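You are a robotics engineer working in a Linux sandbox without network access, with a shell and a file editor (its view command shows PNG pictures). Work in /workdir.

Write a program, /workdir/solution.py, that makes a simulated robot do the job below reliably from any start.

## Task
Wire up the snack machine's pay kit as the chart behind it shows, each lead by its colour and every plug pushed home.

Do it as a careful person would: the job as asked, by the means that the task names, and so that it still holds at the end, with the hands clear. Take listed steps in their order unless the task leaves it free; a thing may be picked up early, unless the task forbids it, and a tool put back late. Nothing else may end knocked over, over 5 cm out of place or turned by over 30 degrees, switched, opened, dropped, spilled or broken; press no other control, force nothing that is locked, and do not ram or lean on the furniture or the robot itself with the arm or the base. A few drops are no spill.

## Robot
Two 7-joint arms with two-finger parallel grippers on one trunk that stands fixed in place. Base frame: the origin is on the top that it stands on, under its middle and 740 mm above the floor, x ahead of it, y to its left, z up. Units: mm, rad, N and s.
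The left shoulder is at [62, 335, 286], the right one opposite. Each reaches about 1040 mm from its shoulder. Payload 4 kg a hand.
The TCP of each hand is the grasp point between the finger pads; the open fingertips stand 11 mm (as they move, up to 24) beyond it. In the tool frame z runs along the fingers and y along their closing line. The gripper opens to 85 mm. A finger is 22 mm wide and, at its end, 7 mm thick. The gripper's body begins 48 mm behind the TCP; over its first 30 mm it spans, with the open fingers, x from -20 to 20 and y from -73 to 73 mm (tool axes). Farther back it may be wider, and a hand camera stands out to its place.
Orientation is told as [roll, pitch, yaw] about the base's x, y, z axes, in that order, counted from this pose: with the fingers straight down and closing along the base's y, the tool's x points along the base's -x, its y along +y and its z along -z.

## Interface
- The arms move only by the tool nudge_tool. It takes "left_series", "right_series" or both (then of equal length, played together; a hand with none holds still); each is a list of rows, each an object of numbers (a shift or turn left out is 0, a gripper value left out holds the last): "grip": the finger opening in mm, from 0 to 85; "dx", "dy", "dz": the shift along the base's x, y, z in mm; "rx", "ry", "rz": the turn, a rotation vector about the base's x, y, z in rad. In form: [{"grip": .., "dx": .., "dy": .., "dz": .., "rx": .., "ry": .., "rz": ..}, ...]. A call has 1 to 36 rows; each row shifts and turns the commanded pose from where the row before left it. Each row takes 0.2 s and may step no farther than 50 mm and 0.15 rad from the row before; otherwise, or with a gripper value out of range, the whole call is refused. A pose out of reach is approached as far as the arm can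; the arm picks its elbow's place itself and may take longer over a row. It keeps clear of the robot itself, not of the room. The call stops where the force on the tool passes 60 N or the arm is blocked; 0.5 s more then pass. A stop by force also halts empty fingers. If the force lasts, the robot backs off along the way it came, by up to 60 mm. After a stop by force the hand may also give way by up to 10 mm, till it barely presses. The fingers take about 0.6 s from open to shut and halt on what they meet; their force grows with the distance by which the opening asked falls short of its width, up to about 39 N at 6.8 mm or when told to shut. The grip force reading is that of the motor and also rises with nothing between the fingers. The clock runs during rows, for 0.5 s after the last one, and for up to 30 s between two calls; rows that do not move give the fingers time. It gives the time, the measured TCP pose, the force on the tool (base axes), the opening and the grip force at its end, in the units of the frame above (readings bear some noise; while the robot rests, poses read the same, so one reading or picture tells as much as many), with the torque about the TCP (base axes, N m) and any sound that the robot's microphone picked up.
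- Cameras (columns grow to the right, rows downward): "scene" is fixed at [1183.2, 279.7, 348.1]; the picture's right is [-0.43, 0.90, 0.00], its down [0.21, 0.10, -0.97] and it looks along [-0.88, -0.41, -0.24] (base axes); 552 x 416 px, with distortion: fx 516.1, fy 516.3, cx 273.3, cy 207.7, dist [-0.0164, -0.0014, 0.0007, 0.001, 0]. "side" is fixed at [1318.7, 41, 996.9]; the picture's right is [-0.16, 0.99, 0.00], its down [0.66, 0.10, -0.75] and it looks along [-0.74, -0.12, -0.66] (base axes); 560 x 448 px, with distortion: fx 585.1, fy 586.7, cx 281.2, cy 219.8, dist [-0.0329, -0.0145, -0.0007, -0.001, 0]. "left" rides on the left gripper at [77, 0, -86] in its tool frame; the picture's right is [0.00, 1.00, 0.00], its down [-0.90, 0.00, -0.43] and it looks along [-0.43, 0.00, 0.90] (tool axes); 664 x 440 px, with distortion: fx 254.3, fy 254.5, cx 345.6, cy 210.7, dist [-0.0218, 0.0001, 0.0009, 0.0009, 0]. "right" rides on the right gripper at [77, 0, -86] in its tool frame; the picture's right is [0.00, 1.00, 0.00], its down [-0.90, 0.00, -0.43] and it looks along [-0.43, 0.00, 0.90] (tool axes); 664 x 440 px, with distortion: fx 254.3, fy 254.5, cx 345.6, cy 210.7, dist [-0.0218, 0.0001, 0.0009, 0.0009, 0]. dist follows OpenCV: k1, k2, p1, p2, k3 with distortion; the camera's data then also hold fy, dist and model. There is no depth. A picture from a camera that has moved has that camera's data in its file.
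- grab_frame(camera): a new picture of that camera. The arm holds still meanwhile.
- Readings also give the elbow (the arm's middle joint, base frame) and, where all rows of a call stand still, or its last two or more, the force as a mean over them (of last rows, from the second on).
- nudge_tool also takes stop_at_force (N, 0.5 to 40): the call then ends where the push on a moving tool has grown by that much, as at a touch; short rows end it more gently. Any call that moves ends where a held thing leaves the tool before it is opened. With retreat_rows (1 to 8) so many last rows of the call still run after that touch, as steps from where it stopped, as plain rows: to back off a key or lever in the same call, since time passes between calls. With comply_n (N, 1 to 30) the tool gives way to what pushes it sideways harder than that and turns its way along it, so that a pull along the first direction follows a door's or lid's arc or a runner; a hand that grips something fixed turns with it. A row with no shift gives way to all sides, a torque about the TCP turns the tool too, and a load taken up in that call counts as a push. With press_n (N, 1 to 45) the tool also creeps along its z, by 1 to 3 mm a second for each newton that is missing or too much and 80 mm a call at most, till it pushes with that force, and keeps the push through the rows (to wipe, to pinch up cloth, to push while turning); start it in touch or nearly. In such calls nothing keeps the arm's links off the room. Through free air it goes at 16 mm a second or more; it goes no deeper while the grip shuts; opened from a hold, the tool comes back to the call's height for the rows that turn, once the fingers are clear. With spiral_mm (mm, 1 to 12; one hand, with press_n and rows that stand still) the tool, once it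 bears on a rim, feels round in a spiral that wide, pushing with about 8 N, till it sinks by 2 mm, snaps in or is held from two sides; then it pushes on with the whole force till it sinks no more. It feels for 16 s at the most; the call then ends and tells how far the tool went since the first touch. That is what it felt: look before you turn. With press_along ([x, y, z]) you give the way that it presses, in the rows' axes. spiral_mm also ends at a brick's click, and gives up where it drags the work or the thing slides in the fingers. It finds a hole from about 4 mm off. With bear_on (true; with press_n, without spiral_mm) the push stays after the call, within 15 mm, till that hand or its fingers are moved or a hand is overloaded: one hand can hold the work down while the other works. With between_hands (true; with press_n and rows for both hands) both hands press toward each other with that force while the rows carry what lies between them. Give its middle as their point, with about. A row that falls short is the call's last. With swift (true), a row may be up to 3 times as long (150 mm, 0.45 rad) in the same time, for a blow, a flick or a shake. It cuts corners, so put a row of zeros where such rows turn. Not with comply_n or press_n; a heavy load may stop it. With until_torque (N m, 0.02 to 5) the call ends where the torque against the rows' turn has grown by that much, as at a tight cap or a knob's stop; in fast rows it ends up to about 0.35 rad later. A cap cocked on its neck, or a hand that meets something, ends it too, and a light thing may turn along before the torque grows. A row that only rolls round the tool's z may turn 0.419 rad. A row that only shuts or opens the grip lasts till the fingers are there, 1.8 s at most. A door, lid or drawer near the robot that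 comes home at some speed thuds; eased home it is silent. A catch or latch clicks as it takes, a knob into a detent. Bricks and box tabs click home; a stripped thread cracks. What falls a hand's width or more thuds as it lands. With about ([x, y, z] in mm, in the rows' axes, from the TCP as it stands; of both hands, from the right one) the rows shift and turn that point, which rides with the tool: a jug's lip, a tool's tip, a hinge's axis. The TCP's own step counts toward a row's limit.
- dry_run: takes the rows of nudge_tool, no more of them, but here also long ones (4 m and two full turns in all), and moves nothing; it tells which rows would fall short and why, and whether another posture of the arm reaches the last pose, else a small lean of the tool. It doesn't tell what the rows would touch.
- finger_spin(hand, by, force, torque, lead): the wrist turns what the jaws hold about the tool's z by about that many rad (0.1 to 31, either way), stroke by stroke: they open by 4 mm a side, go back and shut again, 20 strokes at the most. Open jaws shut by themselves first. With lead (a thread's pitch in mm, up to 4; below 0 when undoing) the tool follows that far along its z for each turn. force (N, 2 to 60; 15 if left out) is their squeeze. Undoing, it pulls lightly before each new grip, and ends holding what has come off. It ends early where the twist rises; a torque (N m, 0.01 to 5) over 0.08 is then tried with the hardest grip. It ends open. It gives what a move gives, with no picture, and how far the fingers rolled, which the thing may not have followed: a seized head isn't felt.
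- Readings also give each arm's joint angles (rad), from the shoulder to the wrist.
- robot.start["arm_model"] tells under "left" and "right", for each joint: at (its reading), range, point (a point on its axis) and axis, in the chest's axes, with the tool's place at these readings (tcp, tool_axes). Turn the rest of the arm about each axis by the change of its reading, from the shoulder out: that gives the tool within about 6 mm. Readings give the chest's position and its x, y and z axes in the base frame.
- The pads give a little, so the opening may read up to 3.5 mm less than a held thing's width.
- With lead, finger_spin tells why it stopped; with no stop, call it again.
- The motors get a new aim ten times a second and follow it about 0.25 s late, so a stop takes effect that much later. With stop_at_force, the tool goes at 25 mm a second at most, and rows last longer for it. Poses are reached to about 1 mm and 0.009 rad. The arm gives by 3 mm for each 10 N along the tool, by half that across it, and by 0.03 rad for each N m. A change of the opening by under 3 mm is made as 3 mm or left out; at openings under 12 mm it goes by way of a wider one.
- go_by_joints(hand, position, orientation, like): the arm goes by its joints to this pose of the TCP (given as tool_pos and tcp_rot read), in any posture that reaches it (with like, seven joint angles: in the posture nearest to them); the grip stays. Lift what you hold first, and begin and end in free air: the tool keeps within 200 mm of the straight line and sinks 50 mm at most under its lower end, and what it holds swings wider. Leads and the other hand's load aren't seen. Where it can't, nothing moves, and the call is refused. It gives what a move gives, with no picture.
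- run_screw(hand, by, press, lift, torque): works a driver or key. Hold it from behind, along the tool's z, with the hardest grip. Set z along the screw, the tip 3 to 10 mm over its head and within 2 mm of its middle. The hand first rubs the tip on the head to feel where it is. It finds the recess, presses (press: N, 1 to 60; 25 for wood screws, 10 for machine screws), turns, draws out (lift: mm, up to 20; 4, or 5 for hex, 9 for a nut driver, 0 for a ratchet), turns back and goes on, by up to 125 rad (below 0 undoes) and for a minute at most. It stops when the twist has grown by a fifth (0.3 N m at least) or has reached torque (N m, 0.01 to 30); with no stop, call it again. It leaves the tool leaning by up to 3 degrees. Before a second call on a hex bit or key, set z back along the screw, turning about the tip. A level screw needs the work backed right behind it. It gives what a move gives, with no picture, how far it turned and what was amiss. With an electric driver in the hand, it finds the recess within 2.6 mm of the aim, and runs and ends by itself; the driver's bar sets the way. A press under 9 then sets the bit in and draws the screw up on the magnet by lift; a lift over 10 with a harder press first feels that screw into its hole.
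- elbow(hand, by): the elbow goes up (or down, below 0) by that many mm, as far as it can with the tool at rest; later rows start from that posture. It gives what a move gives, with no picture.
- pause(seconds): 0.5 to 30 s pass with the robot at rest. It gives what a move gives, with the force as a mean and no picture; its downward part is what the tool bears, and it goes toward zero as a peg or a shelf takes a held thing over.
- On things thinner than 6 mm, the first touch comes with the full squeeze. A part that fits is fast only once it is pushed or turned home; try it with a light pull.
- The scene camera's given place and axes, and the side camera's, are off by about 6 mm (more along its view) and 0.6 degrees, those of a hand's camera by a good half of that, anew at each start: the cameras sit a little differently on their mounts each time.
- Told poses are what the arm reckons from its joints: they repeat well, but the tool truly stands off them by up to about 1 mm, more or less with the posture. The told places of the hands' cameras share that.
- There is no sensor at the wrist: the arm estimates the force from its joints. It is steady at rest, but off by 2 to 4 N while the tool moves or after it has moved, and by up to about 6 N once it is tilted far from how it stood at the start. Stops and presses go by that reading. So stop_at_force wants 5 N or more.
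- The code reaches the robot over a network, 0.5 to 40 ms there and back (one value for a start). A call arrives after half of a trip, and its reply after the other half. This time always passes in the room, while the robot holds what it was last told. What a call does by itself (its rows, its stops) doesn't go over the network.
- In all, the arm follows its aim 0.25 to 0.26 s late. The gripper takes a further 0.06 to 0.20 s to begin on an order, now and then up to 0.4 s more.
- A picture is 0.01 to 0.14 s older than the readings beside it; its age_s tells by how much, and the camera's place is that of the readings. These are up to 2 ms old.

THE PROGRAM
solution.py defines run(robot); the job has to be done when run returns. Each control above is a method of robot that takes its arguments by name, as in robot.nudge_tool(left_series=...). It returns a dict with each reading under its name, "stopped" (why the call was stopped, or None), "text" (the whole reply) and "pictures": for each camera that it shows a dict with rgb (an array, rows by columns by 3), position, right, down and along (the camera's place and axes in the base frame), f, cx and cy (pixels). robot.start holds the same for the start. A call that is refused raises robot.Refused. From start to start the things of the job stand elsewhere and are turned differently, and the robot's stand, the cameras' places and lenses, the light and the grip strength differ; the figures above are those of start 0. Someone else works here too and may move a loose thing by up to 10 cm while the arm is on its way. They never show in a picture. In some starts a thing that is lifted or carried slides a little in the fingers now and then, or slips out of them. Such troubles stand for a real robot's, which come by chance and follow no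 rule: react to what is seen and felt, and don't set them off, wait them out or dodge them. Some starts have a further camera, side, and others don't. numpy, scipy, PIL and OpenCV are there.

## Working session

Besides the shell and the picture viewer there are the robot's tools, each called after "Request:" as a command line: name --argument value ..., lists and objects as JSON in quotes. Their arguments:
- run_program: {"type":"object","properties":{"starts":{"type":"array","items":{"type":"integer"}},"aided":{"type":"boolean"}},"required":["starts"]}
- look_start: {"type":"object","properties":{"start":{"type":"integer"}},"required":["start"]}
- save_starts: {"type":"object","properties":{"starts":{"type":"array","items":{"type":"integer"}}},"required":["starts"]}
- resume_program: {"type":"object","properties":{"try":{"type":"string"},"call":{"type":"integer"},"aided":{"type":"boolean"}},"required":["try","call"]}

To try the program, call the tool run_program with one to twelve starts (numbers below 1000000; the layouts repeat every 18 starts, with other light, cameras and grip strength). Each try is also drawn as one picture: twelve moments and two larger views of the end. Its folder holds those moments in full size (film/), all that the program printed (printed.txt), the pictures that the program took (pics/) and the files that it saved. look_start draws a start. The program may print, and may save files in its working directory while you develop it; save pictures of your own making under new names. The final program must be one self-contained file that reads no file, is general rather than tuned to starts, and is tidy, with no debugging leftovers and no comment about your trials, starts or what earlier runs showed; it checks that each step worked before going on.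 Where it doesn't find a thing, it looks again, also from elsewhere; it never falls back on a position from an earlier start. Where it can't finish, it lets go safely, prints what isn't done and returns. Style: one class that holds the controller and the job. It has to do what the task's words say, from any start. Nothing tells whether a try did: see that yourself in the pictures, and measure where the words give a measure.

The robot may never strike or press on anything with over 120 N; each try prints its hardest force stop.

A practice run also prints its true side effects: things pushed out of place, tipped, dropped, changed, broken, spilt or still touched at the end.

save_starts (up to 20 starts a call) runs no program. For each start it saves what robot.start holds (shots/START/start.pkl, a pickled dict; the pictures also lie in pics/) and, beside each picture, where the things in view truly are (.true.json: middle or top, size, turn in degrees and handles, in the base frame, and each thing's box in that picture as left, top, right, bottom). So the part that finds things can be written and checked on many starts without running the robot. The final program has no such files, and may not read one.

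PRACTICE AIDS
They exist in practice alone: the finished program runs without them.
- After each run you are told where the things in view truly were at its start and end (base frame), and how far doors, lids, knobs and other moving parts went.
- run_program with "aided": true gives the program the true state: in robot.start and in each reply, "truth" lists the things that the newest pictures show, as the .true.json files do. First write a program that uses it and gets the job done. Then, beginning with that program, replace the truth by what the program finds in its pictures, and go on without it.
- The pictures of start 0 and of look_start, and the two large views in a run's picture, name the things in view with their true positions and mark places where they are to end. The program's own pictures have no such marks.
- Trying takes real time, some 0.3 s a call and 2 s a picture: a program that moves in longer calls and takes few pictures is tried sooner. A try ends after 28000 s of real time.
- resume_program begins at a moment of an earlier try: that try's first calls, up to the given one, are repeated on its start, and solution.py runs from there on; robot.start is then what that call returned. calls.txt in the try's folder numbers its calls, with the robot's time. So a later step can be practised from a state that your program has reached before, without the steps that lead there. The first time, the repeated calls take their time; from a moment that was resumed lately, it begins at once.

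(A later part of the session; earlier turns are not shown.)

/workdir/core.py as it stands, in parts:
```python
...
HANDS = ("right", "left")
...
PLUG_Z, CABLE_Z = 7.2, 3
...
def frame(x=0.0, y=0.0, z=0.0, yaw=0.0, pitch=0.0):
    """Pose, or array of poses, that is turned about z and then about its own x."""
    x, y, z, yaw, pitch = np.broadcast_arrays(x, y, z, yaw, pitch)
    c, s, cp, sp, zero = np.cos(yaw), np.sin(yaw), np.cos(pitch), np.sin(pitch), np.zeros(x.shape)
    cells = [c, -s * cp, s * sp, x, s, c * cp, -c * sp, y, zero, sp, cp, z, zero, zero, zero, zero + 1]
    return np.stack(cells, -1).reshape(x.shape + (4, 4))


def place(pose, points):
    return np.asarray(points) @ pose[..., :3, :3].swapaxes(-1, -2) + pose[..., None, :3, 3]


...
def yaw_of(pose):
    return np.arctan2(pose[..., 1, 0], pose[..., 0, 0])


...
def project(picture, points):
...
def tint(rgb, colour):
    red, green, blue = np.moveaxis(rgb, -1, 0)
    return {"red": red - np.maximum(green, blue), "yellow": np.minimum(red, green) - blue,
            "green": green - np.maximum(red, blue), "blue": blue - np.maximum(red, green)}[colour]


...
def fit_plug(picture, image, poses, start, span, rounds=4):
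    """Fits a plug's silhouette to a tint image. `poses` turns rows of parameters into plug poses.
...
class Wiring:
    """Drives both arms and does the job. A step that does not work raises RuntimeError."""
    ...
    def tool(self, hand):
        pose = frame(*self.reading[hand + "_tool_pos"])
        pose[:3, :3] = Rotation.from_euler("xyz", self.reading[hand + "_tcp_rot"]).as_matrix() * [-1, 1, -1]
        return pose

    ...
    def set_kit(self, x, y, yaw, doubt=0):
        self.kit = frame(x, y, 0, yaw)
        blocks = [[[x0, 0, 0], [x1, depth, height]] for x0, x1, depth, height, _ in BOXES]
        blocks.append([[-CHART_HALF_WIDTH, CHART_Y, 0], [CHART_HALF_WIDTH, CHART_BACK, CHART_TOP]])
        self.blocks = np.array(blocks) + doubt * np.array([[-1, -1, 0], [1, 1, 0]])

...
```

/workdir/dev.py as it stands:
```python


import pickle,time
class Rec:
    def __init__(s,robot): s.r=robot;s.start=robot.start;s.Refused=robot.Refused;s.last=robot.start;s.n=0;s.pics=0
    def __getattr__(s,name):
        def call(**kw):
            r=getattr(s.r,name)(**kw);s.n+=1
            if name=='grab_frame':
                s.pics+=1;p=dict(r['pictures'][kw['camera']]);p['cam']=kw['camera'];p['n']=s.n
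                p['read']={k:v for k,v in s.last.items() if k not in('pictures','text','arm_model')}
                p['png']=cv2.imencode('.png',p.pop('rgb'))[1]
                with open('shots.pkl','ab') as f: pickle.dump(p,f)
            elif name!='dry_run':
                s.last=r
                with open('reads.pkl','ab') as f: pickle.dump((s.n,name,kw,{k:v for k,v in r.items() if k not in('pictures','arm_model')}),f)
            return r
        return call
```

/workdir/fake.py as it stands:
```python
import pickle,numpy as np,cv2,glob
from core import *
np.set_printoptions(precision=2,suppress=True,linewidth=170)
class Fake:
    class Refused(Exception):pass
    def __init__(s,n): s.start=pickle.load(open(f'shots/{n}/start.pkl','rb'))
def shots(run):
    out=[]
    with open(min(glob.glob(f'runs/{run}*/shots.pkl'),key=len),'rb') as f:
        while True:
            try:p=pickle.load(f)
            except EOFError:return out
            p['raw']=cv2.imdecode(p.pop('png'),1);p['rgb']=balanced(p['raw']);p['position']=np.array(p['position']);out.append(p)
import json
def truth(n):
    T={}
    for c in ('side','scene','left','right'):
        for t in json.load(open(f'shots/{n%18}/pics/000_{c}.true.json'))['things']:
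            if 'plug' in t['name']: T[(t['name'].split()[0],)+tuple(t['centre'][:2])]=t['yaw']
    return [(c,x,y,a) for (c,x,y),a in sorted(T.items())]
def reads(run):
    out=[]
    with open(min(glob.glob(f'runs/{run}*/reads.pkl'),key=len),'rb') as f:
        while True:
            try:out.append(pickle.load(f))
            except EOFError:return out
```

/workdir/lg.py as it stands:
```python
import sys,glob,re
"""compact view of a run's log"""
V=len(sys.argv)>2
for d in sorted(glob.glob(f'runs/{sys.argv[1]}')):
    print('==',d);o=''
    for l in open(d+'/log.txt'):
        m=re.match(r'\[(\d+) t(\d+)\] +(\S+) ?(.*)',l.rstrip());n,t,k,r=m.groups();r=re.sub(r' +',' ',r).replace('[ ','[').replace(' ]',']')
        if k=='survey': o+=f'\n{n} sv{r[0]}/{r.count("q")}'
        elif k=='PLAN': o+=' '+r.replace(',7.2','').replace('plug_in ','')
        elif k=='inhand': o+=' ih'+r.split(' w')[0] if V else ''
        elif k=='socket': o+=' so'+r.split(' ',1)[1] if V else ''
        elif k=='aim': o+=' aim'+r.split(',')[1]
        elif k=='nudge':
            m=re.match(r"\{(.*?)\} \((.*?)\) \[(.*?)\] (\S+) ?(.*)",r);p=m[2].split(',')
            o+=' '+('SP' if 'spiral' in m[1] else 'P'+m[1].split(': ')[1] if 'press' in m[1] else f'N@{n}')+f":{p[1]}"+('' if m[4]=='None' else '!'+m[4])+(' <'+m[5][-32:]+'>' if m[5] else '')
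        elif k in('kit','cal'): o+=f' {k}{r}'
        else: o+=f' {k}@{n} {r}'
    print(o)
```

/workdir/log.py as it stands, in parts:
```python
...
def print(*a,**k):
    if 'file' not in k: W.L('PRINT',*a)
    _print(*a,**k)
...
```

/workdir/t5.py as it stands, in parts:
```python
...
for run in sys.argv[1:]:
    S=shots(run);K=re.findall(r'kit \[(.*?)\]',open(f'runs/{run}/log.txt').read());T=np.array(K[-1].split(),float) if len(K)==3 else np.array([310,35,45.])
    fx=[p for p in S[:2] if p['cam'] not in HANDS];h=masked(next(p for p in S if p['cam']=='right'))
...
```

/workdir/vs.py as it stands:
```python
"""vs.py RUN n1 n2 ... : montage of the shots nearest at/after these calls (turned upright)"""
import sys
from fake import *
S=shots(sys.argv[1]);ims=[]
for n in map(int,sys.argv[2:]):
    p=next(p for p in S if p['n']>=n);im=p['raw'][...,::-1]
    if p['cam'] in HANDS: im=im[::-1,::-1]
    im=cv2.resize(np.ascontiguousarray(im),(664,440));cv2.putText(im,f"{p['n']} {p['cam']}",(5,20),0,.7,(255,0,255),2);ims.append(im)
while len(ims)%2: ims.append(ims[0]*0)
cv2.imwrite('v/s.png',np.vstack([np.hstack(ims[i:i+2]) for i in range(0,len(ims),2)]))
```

```bash
cd /workdir && python3 lg.py '022*' v | cut -c1-900 | head -32
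```

```text
== runs/022_start14
 kit[326.11 45.91 46.26] kit[321.61 39.59 44.54] calleft [1.5 0.61 4.57] calright [-0.84 3.34 -7.82] kit[310.76 36.11 45.14]
47 sv2/8 yellow (-290.7,-134.3,-0) -> -310 relocate right [30 0 4 3] m40 spot(-210.0,-48.0,-0) h0.0/0.0 4s
70 sv2/8 yellow (-207.7,-46.3,-7) -> -310 left [3. 0. 8. 6.] m-5 h0.0/0.0 0s travel@84 left off 0.008 gap 14 ih[-0.14 -0.56 0.05] q0.81 so[-0.25 1.18] q0.98 aim-12.4 P10:-17.4 P16:-12.1!snap P3:-12.1
106 sv2/7 blue (345.3,-105.0,-4) -> 310 left [10. 0. 8. 5.] m25 h0.0/0.0 0s ih[-0.46 -0.99 0.05] q0.80 so[-0.43 -0.01] q0.95 aim-13.1 P10:-18.4 P16:-12.9!snap P3:-13.0
139 sv2/6 green (212.8,-146.3,25) -> 190 right [16. 0. 4. 3.8] m18 h0.0/0.0 0s ih[-0.08 1.16 0.01] q0.81 so[-0.65 -1.37] q0.98 aim-16.6 P10:-20.6 P16:-19.0 P22:-15.0!snap P3:-15.1
163 sv2/5 red (0.2,-36.2,11) -> -75 right [13. 0. 8. 4.5] m36 h0.0/0.0 0s ih[-0.41 -0.18 0.05] q0.77 so[-0.9 0.51] q0.94 aim-13.4 P10:-18.8 P16:-17.4 P22:-13.1!snap P3:-13.2
192 sv2/4 red (-138.9,-63.0,2) -> -190 right [20. 0. 4. 3.] m29 h0.0/0.0 1s ih[-0.38 1.29 0.06] q0.79 so[-0.55 -0.23] q0.86 aim-15.6 P10:-19.6 P16:-14.1!snap P3:-14.0
221 sv1/3 green (250.9,18.0,1) -> -25 pull right None m-115 at(195.4,-66.2,24.5,-73)[-66.04 -100.19 0.] h0.0/0.0 8s N@231:-69.3 <): the force on the tool changed>
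237 sv1/3 green (250.4,17.2,-1) -> -25 pull right None m-113 at(194.0,-69.4,24.5,-76)[-70.67 -96.98 0.] h0.0/0.0 4s N@247:-72.8 <): the force on the tool changed>
253 sv1/3 green (250.8,15.6,-4) -> -25 pull right None m-111 at(194.0,-70.8,24.5,-80)[-77.85 -91.32 0.] h0.0/0.0 4s N@261:-77.9!pop <): the force on the tool changed> seated@287 0.87/-1.1 0.92/-0.8 0.89/-1.2 0.21/1.7 0.13/-0.5 0.25/1.6 0.13/-4.2 0.80/-0.5
292 sv2/4 green (180.2,-35.4,17) -> 190 right [20. 0. 4. 3.] m34 h0.0/0.0 0s ih[-0.28 0.99 -0.09] q0.81 so[-0.82 -1.37] q0.98 aim-16.5 P10:-24.6 P3:-24.6 P10:-22.5 P16:-20.2 P22:-20.1 P28:-19.9 P3:-20.1 P10:-26.2 P3:-26.3 P10:-26.7 P3:-26.7 P10:-22.2 P16:-20.0 P22:-19.8 P28:-19.4 P3:-19.6 P10:-23.1 P16:-20.5 P22:-20.2 P28:-20.0 P3:-20.2 P10:-26.5 P3:-26.5 PRINT@349 Setback: the green plug did not go home. RECOVER@349 
362 sv2/4 green (180.4,-36.0,19) -> 190 right [20. 0. 4. 3.] m34 h0.0/0.0 0s ih[-0.45 1.78 -0.08] q0.80 so[-0.9 -0.11] q0.98 aim-16.0 P10:-22.0 P16:-20.1 P22:-19.8 P28:-19.5 P3:-19.7 P10:-22.7 P16:-20.0 P22:-19.9 P28:-19.4 P3:-19.9 P10:-24.8 P3:-24.6 P10:-26.6 P3:-26.7 P10:-22.4 P16:-19.9 P22:-19.6 P28:-19.2 P3:-19.5 P10:-22.8 P16:-20.2 P22:-20.2 P28:-20.0 P3:-20.0 P10:-26.3 P3:-26.3 PRINT@424 Setback: the green plug did not go home. RECOVER@424 
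437 sv2/4 green (181.0,-35.7,20) -> 190 relocate right [30 0 4 3] m49 spot(240.0,-65.0,-0) h0.0/0.0 8s
457 sv2/4 green (245.2,-63.3,12) -> 190 right [16. 0. 4. 3.8] m19 h0.0/0.0 0s ih[-0.12 2.5 -0.14] q0.73 so[-0.78 -1.3] q0.99 aim-17.9 P10:-24.9 P16:-21.5 P22:-21.1 P28:-20.5 P3:-20.6 P10:-23.2 P16:-20.8 P22:-20.6 P28:-20.5 P3:-20.7 P10:-25.3 P16:-25.1 P3:-24.8 P10:-27.1 P3:-27.1 P10:-23.2 P16:-20.6 P22:-20.5 P28:-20.1 P3:-20.2 P10:-23.9 P16:-21.2 P22:-20.8 P28:-20.7 P3:-20.9 P10:-26.8 P3:-26.9 PRINT@516 Setback: the green plug did not go home. RECOVER@516 
530 sv2/4 green (85.1,-204.5,49) -> -25 right [13. 0. 8. 4.5] m36 h0.1/0.0 0s ih[-0.05 0.05 0.] q0.75 so[-0.78 -0.11] q0.94 aim-14.3 P10:-19.2 P16:-17.5 P22:-13.5!snap P3:-13.5
557 sv1/3 blue (63.6,-86.8,-37) -> 25 right [13. 0. 8. 4.5] m36 h0.0/0.0 0s ih[-0.32 -0.03 0.06] q0.76 so[-0.9 0.11] q0.96 aim-14.0 P10:-19.8 P16:-17.2 P22:-13.3!snap P3:-13.5
583 sv1/2 yellow (-87.9,-114.3,-3) -> 75 pull right None m-67 at(-100.0,-219.3,24.5,-102)[-44.04 -23.67 0.] h0.0/0.0 COV 6s
600 sv1/2 yellow (-104.3,-145.5,-26) -> 75 right [13. 0. 8. 4.5] m36 h0.0/0.0 0s ih[-0.18 0.68 0.04] q0.73 so[-0.82 -0.15] q0.95 aim-14.9 P10:-20.3 P16:-18.7 P22:-14.2!snap P3:-14.5
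626 sv1/1 green (241.4,-59.2,-36) -> 190 relocate right [10 0 4 3] m55 spot(210.0,-120.0,-0) h0.0/0.0 3s
643 sv1/1 green (218.0,-116.5,-15) -> 190 right [20. 0. 4. 3.] m34 h0.0/0.0 0s ih[0.16 4.12 -0.1] q0.67 PRINT@656 Setback: the green plug does not sit right in the fingers. RECOVER@656  N@660:-116.6 <): the force on the tool changed>
666 sv1/1 green (219.8,-114.2,-14) -> 190 right [20. 0. 4. 3.] m34 h0.0/0.0 0s ih[-0.2 2.59 -0.12] q0.73 so[-0.78 -1.59] q0.99 aim-18.3 P10:-22.7 P16:-22.0 P22:-21.8 P28:-21.1 P3:-21.0 P10:-22.8 P16:-21.8 P22:-21.1 P28:-20.3 P3:-20.2 P10:-25.3 P16:-25.3 P3:-25.4 P10:-26.0 P16:-26.0 P3:-26.1 P10:-22.2 P16:-21.1 P22:-20.1 P28:-19.8 P3:-19.5 P10:-22.8 P16:-22.0 P22:-19.9 P28:-19.5 P3:-19.5 P10:-25.7 P16:-25.6 P3:-25.5 PRINT@730 Setback: the green plug did not go home. RECOVER@730 
740 sv1/1 green (220.1,-113.2,-16) -> 190 relocate right [10 0 4 3] m50 spot(120.0,-120.0,-0) h0.0/0.0 4s
757 sv1/1 green (128.5,-118.7,16) -> 190 right [20. 0. 4. 3.] m34 h0.0/0.0 0s ih[0.21 4.84 -0.16] q0.70 PRINT@771 Setback: the green plug does not sit right in the fingers. RECOVER@771 
781 sv1/1 green (132.0,-111.9,24) -> 190 right [13. 0. 4. 4.5] m11 h0.0/0.0 0s ih[-0.23 3.62 -0.13] q0.78 PRINT@796 Setback: the green plug does not sit right in the fingers. RECOVER@796 
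806 sv1/1 green (136.7,-103.9,26) -> 190 right [16. 0. 4. 3.8] m21 h0.0/0.0 0s PRINT@810 Setback: the green plug is no longer where it was seen. RECOVER@810 
814 sv1/1 green (136.5,-103.6,27) -> 190 right [13. 0. 8. 4.5] m15 h0.0/0.0 0s ih[0.1 3.97 -0.17] q0.65 PRINT@826 Setback: the green plug does not sit right in the fingers. RECOVER@826 
836 sv1/1 green (138.8,-95.8,27) -> 190 right [20. 0. 4. 3.] m34 h0.0/0.0 0s ih[0.3 5.37 -0.18] q0.68 PRINT@851 Setback: the green plug does not sit right in the fingers. RECOVER@851 
861 sv1/1 green (139.0,-90.2,27) -> 190 left [13. 0. 4. 4.5] m-2 h0.0/0.0 0s travel@868 left off 0.076 gap 12 ih[-0.12 2.43 -0.12] q0.83 so[-0.55 0.15] q0.99 aim-16.4 P10:-21.9 P16:-21.1 P22:-20.5 P28:-19.7 P3:-19.8 P10:-22.0 P16:-20.9 P22:-20.2 P28:-18.9 P3:-18.7 P10:-20.9 P16:-20.4 P22:-18.8 P28:-18.3 P3:-18.5 P10:-24.5 P3:-24.6 P10:-24.4 P3:-24.4 P10:-23.1 P16:-23.1 P3:-22.8 P10:-24.2 P3:-24.3 PRINT@923 Setback: the green plug did not go home. RECOVER@923  travel@926 left off 0.078 gap 13
936 sv1/1 green (139.8,-87.1,28) -> 190 relocate left [10 0 4 3] m57 spot(180.0,-65.0,-0) h0.0/0.0 5s travel@942 left off 0.079 gap 22 PRINT@943 Setback: the green plug is no longer where it was seen. RECOVER@943 
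950 sv1/1 green (139.8,-86.9,29) -> 190 relocate right [20 0 4 3] m55 spot(210.0,-65.0,-0) h0.0/0.0 5s
969 sv1/1 green (218.5,-64.9,-12) -> 190 left [16. 0. 4. 3.8] m7 h0.0/0.0 0s travel@976 left off 0.076 gap 23 PRINT@977 Setback: the green plug is no longer where it was seen. RECOVER@977 
```

```bash
cd /workdir && python3 - <<'EOF'
from fake import *
S=shots('022_start14')
print([(p['n'],p['cam'][0]) for p in S if p['n']<480])
EOF
python3 vs.py 022_start14 221 144 150 296 303 292
```

```text
[(8, 's'), (9, 's'), (12, 'r'), (17, 'l'), (23, 'r'), (27, 'r'), (29, 'r'), (36, 'l'), (38, 'l'), (44, 'r'), (47, 'r'), (53, 'r'), (67, 'r'), (70, 'r'), (79, 'l'), (88, 'l'), (103, 'r'), (106, 'r'), (112, 'l'), (122, 'l'), (136, 'r'), (139, 'r'), (142, 'r'), (149, 'r'), (160, 'r'), (163, 'r'), (167, 'r'), (176, 'r'), (189, 'r'), (192, 'r'), (196, 'r'), (209, 'r'), (221, 'r'), (237, 'r'), (253, 'r'), (267, 'r'), (270, 'r'), (277, 'l'), (284, 'r'), (287, 'r'), (289, 'r'), (292, 'r'), (295, 'r'), (304, 'r'), (359, 'r'), (362, 'r'), (365, 'r'), (376, 'r'), (434, 'r'), (437, 'r'), (440, 'r'), (454, 'r'), (457, 'r'), (460, 'r'), (467, 'r')]
```

View /workdir/v/s.png

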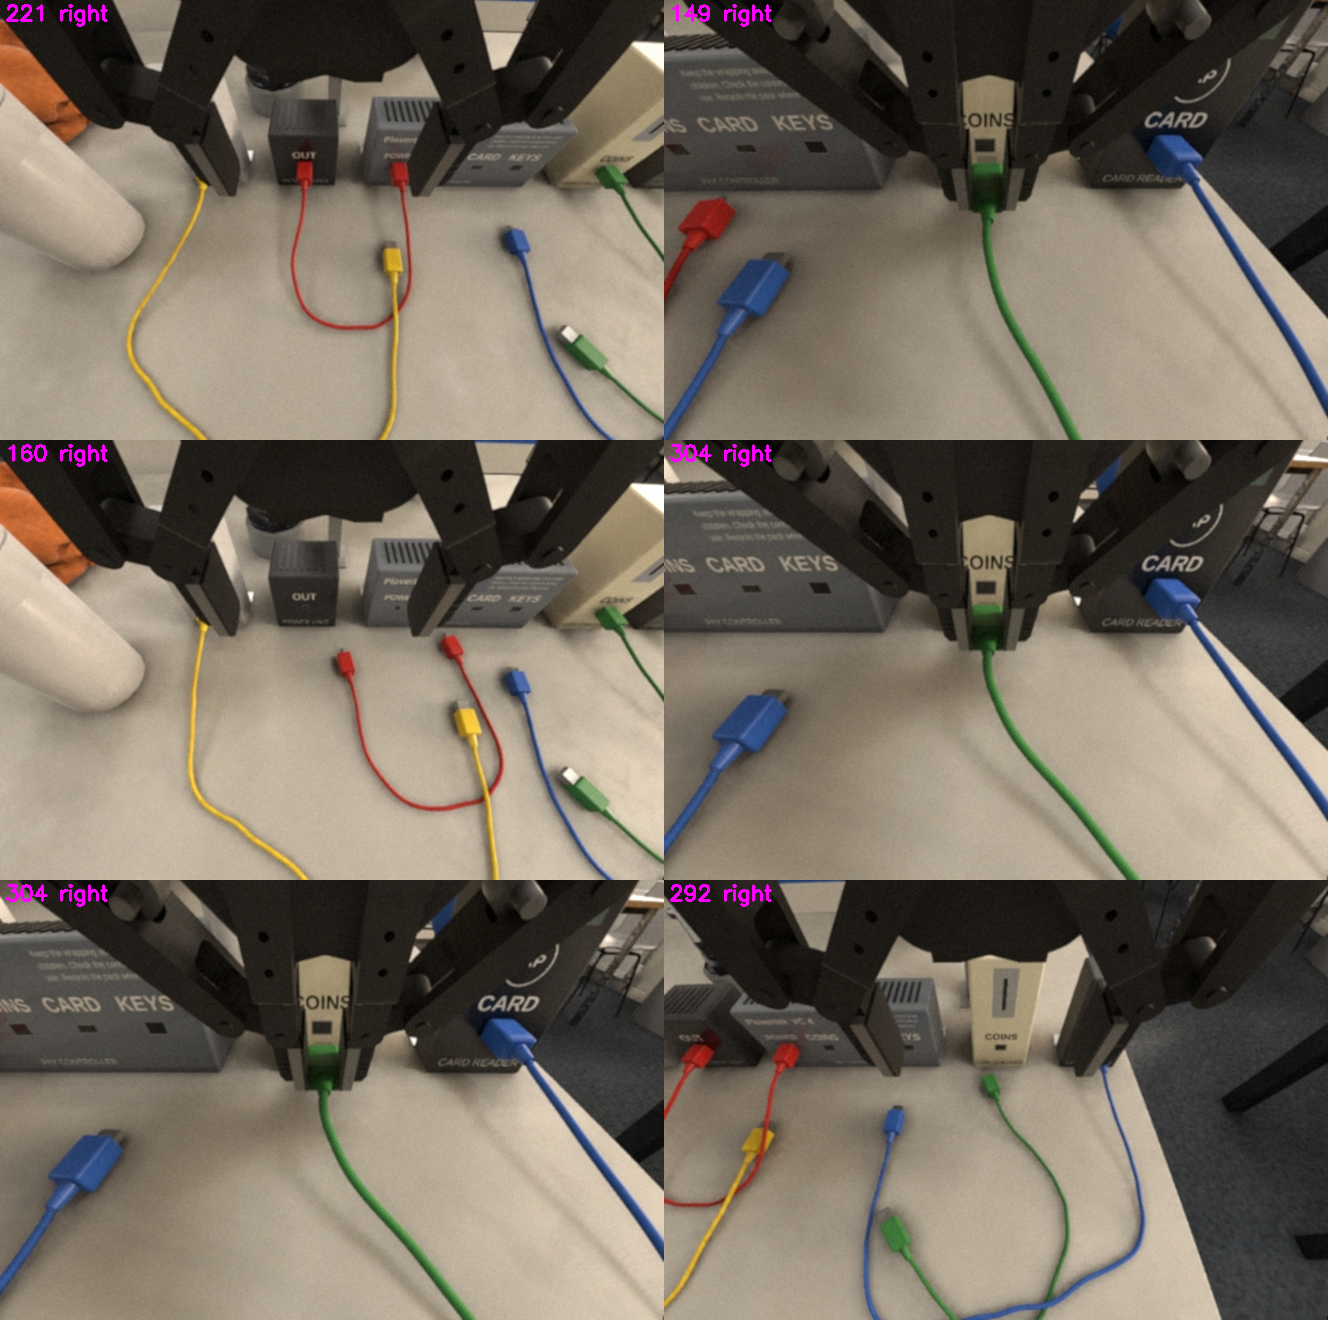

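```bash
cd /workdir && cat > crop.py <<'EOF'
"""crop.py RUN n:x,y,z[:size] ... crops round a kit point"""
import sys,re
from fake import *
run=sys.argv[1];S=shots(run);d=min(glob.glob(f'runs/{run}*/log.txt'),key=len)
K=np.array(re.findall(r'kit \[(.*?)\]',open(d).read())[-1].split(),float);kit=frame(K[0],K[1],0,np.radians(K[2]));ims=[]
for a in sys.argv[2:]:
    a=a.split(':');p=next(p for p in S if p['n']>=int(a[0]));r=int(a[2]) if len(a)>2 else 50
    c=project(p,place(kit,[list(map(float,a[1].split(',')))]))[0]
    im=cv2.getRectSubPix(p['raw'],(2*r,2*r),tuple(map(float,c)))[...,::-1]
    if p['cam'] in HANDS: im=im[::-1,::-1]
    im=cv2.resize(np.ascontiguousarray(im),(330,330),interpolation=cv2.INTER_CUBIC);cv2.putText(im,f"{p['n']} {p['cam']}",(5,20),0,.6,(255,0,255),2);ims.append(im)
while len(ims)%4: ims.append(ims[0]*0)
cv2.imwrite('v/s.png',np.vstack([np.hstack(ims[i:i+4]) for i in range(0,len(ims),4)]))
EOF
python3 crop.py 022_start14 142:212,-146,7 149:190,-45,40 295:180,-35,7 304:190,-45,40 284:180,-35,7 277:180,-35,7 460:245,-63,7 467:190,-45,40 810:137,-104,7 826:190,-45,40 942:140,-87,7 976:218,-65,7; ls runs/022_start14/film
```

```text
00_0s.png
01_54s.png
02_126s.png
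03_197s.png
04_310s.png
05_482s.png
06_741s.png
07_913s.png
08_1123s.png
09_1384s.png
10_1798s.png
11_2137s.png
```

View /workdir/v/s.png

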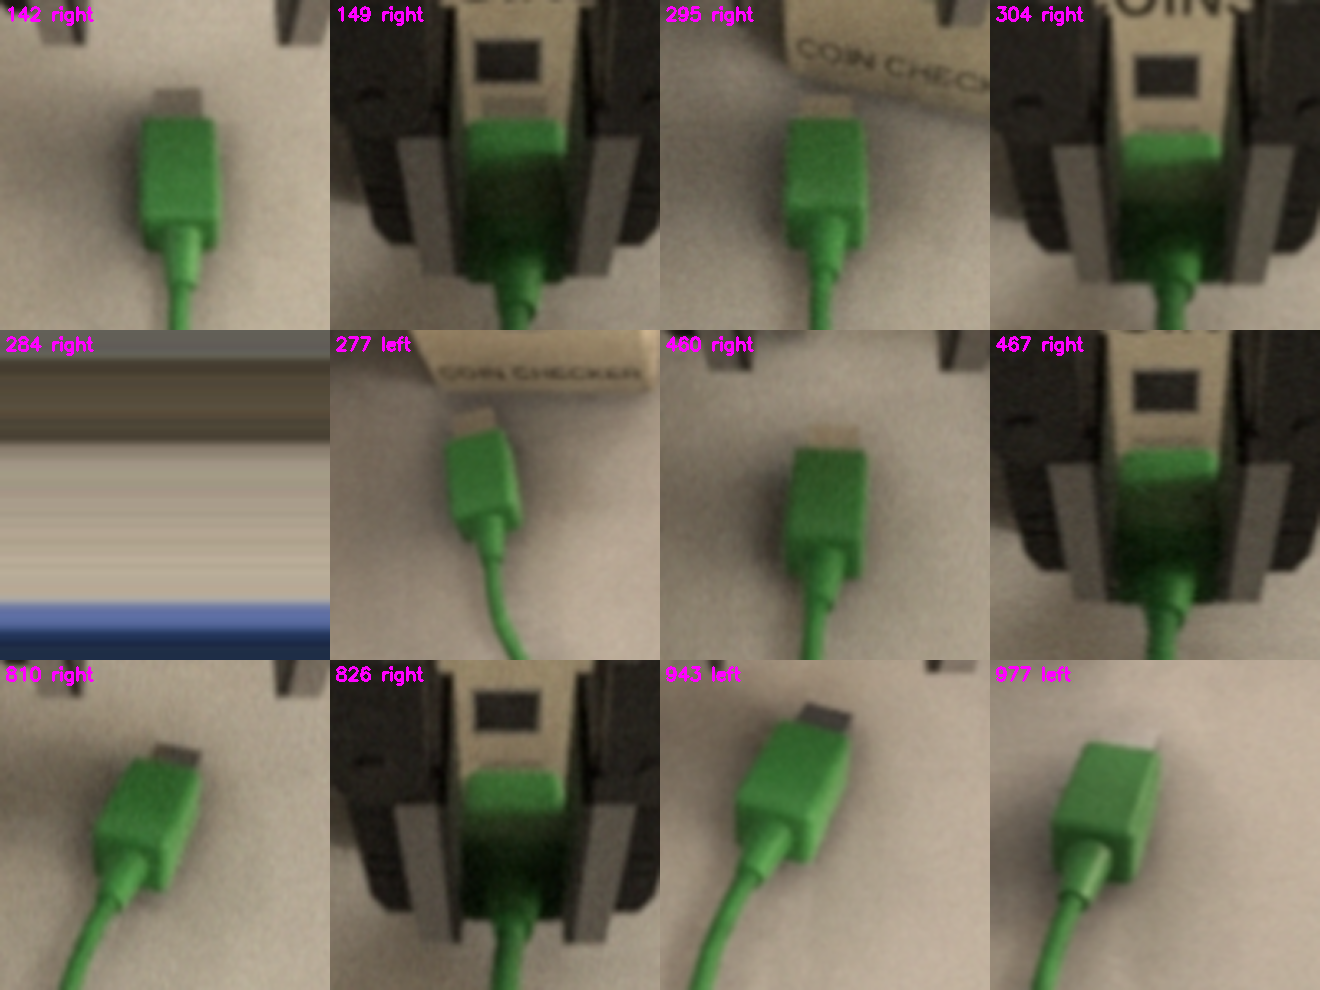

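View /workdir/runs/022_start14/film.png

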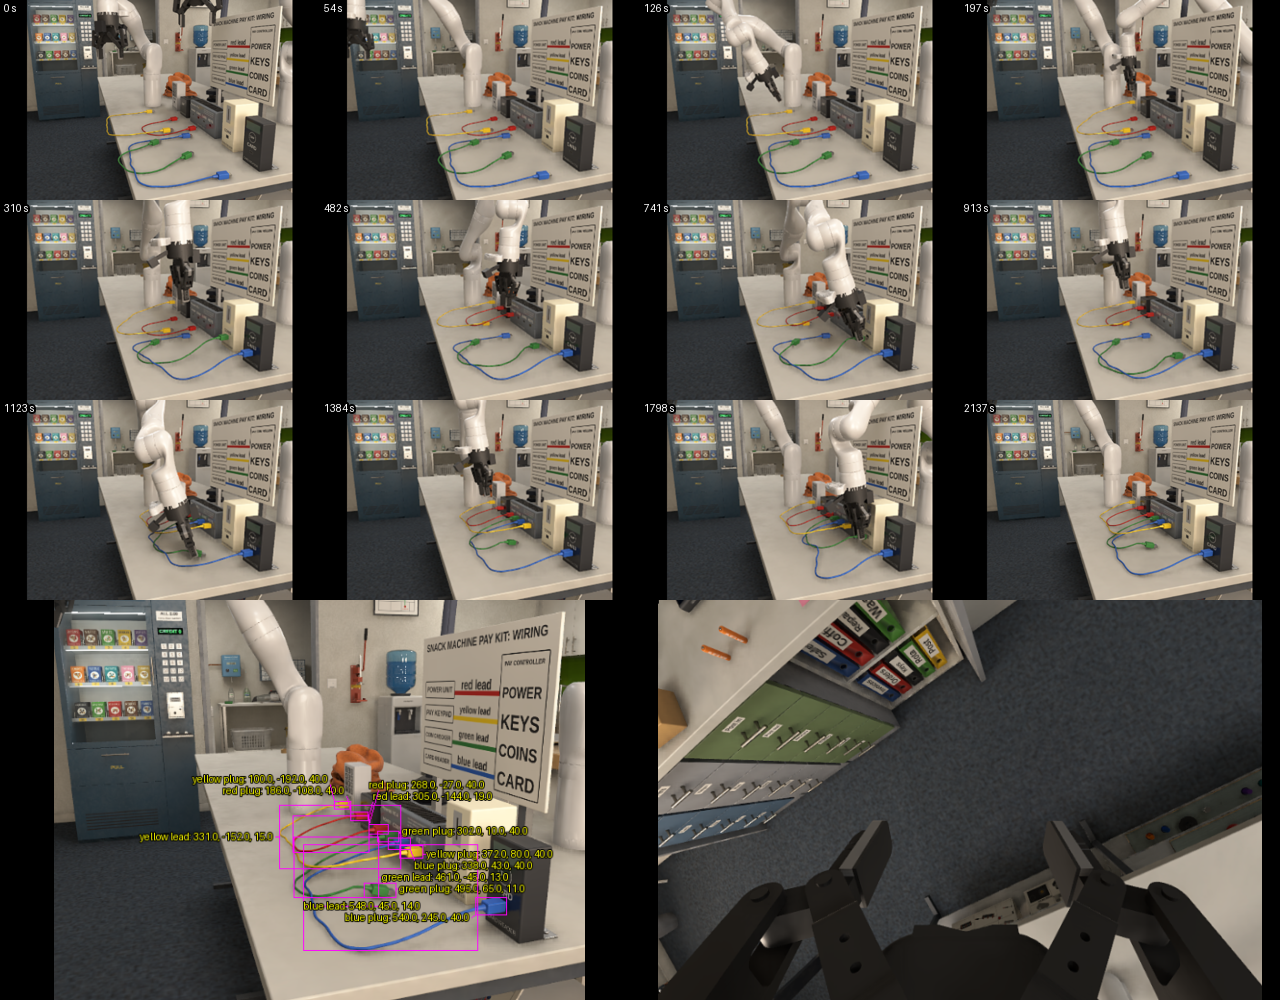

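```bash
cd /workdir && cat > t6.py <<'EOF'
from fake import *
import re,sys
def picks(run):
    S=shots(run);T=open(f'runs/{run}/log.txt').read()
    K=np.array(re.findall(r'kit \[(.*?)\]',T)[-1].split(),float);kit=frame(K[0],K[1],0,np.radians(K[2]))
    cal={h:np.array(v.split(),float) for h,v in re.findall(r'cal (\w+) \[(.*?)\]',T)}
    w=Wiring(Fake(0));w.set_kit(K[0],K[1],np.radians(K[2]))
    for p in S:
        if p['cam'] in cal:
            w.reading=p['read'];p['tool']=w.tool(p['cam']);p['position']=p['position']+p['tool'][:3,:3]@cal[p['cam']]
    for n,c,pose,so,act,hand,grip in re.findall(r'\[(\d+) t\d+\] PLAN (\w+) \((.*?)\) -> (\S+) (plug_in|relocate) (\w+) \[(.*?)\]',T):
        x,y,_,a=map(float,pose.split(','));i=next((i for i,p in enumerate(S) if p['n']>int(n)),None)
        if i is not None: yield dict(n=int(n),colour=c,pose=kit@frame(x,y,PLUG_Z,np.radians(a)),hand=hand,grip=np.array(grip.split(),float),pic=S[i],after=S[i+1] if i+1<len(S) else None,before=S[max(0,i-2):i],act=act,so=int(so),kit=kit)
def rest(rows): return frame(rows[...,0],rows[...,1],PLUG_Z+12*np.abs(rows[...,3]),rows[...,2],rows[...,3])
if __name__=='__main__':
  for run in sys.argv[1:]:
    o=[]
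    for k in picks(run):
        p=k['pic'];im=tint(p['rgb'],k['colour']);f,q=fit_plug(p,im,lying,[*k['pose'][:2,3],yaw_of(k['pose'])],[4,4,.1])
        g,r=fit_plug(p,im,rest,[*f,0],[3,3,.03,.25])
        g,r=fit_plug(p,im,rest,g,[2,2,.03,.1])
        o.append(f"{k['colour'][0]}{k['grip'][0]:.0f}:{g[3]:.2f}({q:.2f},{r:.2f})")
    print(run,*o,flush=True)
EOF
(python3 t6.py 022_start14 020_start{1,2} > pt1.txt & python3 t6.py 020_start{3,5,6,8,9} > pt2.txt; wait; cat pt1.txt pt2.txt)
```

```text
022_start14 y30:-0.04(0.84,0.84) y3:0.05(0.86,0.86) b10:-0.04(0.88,0.89) g16:-0.06(0.91,0.91) r13:-0.06(0.89,0.89) r20:-0.05(0.87,0.87) g20:-0.15(0.92,0.93) g20:-0.15(0.91,0.94) g30:-0.13(0.90,0.94) g16:-0.19(0.92,0.93) g13:-0.01(0.91,0.91) b13:-0.10(0.85,0.84) y13:-0.01(0.82,0.82) g10:-0.12(0.87,0.87) g20:-0.24(0.48,0.89) g20:-0.62(0.47,0.73) g10:-0.76(0.41,0.73) g20:-0.21(0.80,0.94) g13:-0.22(0.73,0.95) g16:-0.22(0.72,0.95) g13:-0.25(0.70,0.95) g20:-0.24(0.61,0.93) g13:-0.24(0.63,0.95) g10:-0.75(0.37,0.63) g20:-0.24(0.53,0.92) g16:-0.30(0.43,0.88) g10:-0.29(0.48,0.93) g10:-0.22(0.57,0.95) g0:-0.45(0.36,0.83) g10:-0.32(0.47,0.94) g16:-0.31(0.43,0.93) g16:-0.32(0.43,0.93) g13:-0.33(0.49,0.93) g16:-0.32(0.49,0.93) g20:-0.30(0.41,0.90) g10:-0.33(0.42,0.93) g10:-0.32(0.49,0.93) g13:-0.37(0.39,0.91) g16:-0.32(0.44,0.92) g13:-0.32(0.46,0.94) g13:-0.30(0.49,0.94) g13:-0.31(0.48,0.93) g13:-0.33(0.44,0.93) g13:-0.29(0.50,0.93) g20:-0.30(0.44,0.91) g10:-0.30(0.46,0.93)
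020_start1 y50:0.01(0.84,0.84) b13:0.05(0.83,0.83) g20:-0.00(0.86,0.86) b13:0.07(0.86,0.86) y3:0.07(0.72,0.73) r-10:0.05(0.79,0.79) r3:0.06(0.79,0.80) r3:0.13(0.75,0.77) r13:0.03(0.83,0.83) y13:0.03(0.75,0.75) r13:-0.02(0.90,0.90) y13:0.08(0.80,0.80) g13:0.04(0.88,0.88) r13:0.15(0.83,0.82) r13:-0.17(0.81,0.78)
020_start2 y3:-0.06(0.88,0.88) b3:-0.04(0.91,0.91) r3:-0.12(0.91,0.92) g20:-0.00(0.92,0.92) b13:-0.03(0.85,0.84) r13:-0.06(0.88,0.87) y13:-0.04(0.84,0.84) g13:-0.02(0.88,0.88)
020_start3 y10:0.00(0.85,0.85) y3:0.06(0.81,0.82) b7:-0.01(0.89,0.89) r50:-0.02(0.87,0.86) r13:-0.03(0.92,0.91) g20:-0.00(0.94,0.94) r7:-0.21(0.90,0.89) y13:0.01(0.80,0.80) g13:-0.00(0.92,0.92) b13:-0.05(0.93,0.93)
020_start5 b3:-0.02(0.89,0.90) b3:0.01(0.90,0.90) r13:-0.01(0.93,0.93) y13:-0.00(0.91,0.91) g-10:0.08(0.92,0.92) g13:-0.04(0.89,0.89) r13:-0.01(0.93,0.93) y16:0.00(0.88,0.88) b30:-0.04(0.87,0.86) b13:-0.05(0.88,0.89) g3:0.02(0.95,0.95)
020_start6 y13:0.02(0.83,0.84) r13:0.02(0.93,0.92) r13:0.02(0.85,0.85) b3:0.03(0.92,0.92) y16:0.01(0.77,0.78) g-10:0.09(0.91,0.91) g-10:0.04(0.94,0.93) g10:0.00(0.95,0.95) g13:0.05(0.91,0.92) b16:-0.26(0.91,0.94) b50:-0.02(0.79,0.78) b3:-0.08(0.92,0.92)
020_start8 y13:-0.00(0.93,0.93) b-10:0.11(0.93,0.93) r13:-0.02(0.94,0.94) g-10:0.07(0.93,0.94) b3:-0.04(0.93,0.93) g13:0.05(1.00,1.00) r13:-0.02(0.94,0.95) y5:-0.04(0.85,0.85) g10:0.01(0.47,0.49) g3:-0.10(0.46,0.45) b13:-0.08(0.91,0.90) g10:0.46(0.53,0.47) r13:-0.09(0.93,0.92) r13:0.78(0.60,0.63) y5:-0.15(0.89,0.90) r13:-0.13(0.90,0.90) g3:-0.00(0.95,0.95)
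020_start9 y50:0.01(0.87,0.87) y3:-0.07(0.89,0.89) b3:-0.10(0.91,0.91) r7:0.01(0.96,0.96) g20:0.02(0.95,0.95) r13:0.01(0.94,0.94) g13:-0.03(0.95,0.95) b13:-0.12(0.91,0.90) y20:-0.12(0.84,0.86) y13:-0.57(0.45,0.51)
```

```bash
cd /workdir && cat resume.py exp.py; sed -n 800,830p runs/022_start14/calls.txt | cut -c1-150
```

```text
"""resume.py RUN N: builds solution.py whose Dev state is that saved last at or before call N of RUN; tail from exp.py"""
import sys,pickle,glob
sys.path.insert(0,'.')
run,n=sys.argv[1],int(sys.argv[2])
st=None
with open(min(glob.glob(f'runs/{run}*/state.pkl'),key=len),'rb') as f:
    while True:
        try:k,d=pickle.load(f)
        except EOFError:break
        if k<=n: st=d;kk=k
print('state of call',kk)
src=''.join(open(p).read() for p in('core.py','dev.py','log.py'))
src+=f"\nSTATE={pickle.dumps(st)!r}\ndef revive(robot):\n    global W\n    W=Dev.__new__(Dev);W.__dict__.update(pickle.loads(STATE));W.robot=Rec(robot);W.robot.n={n};W.reading=robot.start;W.remedies={};return W\n"
open('solution.py','w').write(src+open('exp.py').read())
import os
def show(w,h,tag,home):
    r=relative(home,w.tool(h)@w.held)
    rv=np.degrees(Rotation.from_matrix(r[:3,:3]).as_rotvec())
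    F=w.force(h)@w.kit[:3,:3]
    return f"{tag}:y{r[1,3]:.1f} z{r[2,3]:.1f} p{rv[0]:.1f} F{F[0]:.0f},{F[1]:.0f},{F[2]:.0f} {w.reading.get('heard') or ''}{(w.reading['stopped'] or '')[:50]}"
def run(robot):
    w=revive(robot);h,grip,sx,dx,dy=CASE
    w.held=np.linalg.inv(grasp_pose(*grip))
    home=w.kit@frame(sx+dx,dy,SOCKET_Z)
    T0=w.tool(h);inward=w.kit[:3,1];across=w.kit[:3,0]
    def back():
        for _ in range(4):
            load=-w.force(h)@inward
            if load<3:break
            w.shift(h,-inward*load/2)
        o=str(w.reading.get('heard'))
        w.shift(h,-inward*14);o+=str(w.reading.get('heard'));w.move(h,T0,within=.3);return o
    for pitch,gain in((1,.11),(-2,.11),(4,.11),(1,.2),(1,0)):
        P=T0@w.held
        w.move(h,P@frame(y=22)@frame(pitch=np.radians(pitch))@frame(y=-22)@np.linalg.inv(w.held),within=.3)
        o=[];last=0
        for n in(10,15,20,25,30,35):
            turn=across*np.radians(gain*(n-last))/4;last=n
            tip=place(w.tool(h)@w.held,[[0,20,0]])[0]-w.tool(h)[:3,3]
            w.nudge(h,[dict(zip(('rx','ry','rz'),turn.tolist()))]*4+[{}]*6,press_along=inward.tolist(),press_n=n,about=tip.tolist());o.append(show(w,h,n,home))
            if w.reading.get('heard'):break
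        print('--',pitch,gain,'|'.join(o),back())
CASE=('right',(20,0,4,3),190,0,-14.1)
800 1337.4 s nudge_tool
801 1338.5 s nudge_tool
802 1339.8 s nudge_tool
803 1342.0 s go_by_joints
804 1343.9 s go_by_joints
805 1345.4 s nudge_tool
806 1345.5 s grab_frame
807 1347.3 s nudge_tool
808 1349.4 s go_by_joints
809 1351.5 s go_by_joints
810 1351.5 s grab_frame
811 1354.2 s go_by_joints
812 1356.3 s go_by_joints
813 1357.6 s nudge_tool
814 1357.6 s grab_frame
815 1359.5 s nudge_tool
816 1361.5 s go_by_joints
817 1363.6 s go_by_joints
818 1363.6 s grab_frame
819 1365.7 s nudge_tool
820 1367.6 s nudge_tool
821 1368.5 s nudge_tool
822 1369.8 s nudge_tool
823 1371.1 s nudge_tool
824 1373.0 s go_by_joints
825 1373.9 s nudge_tool
826 1373.9 s grab_frame
827 1374.9 s nudge_tool
828 1377.1 s go_by_joints
829 1378.2 s nudge_tool
830 1379.5 s nudge_tool
```

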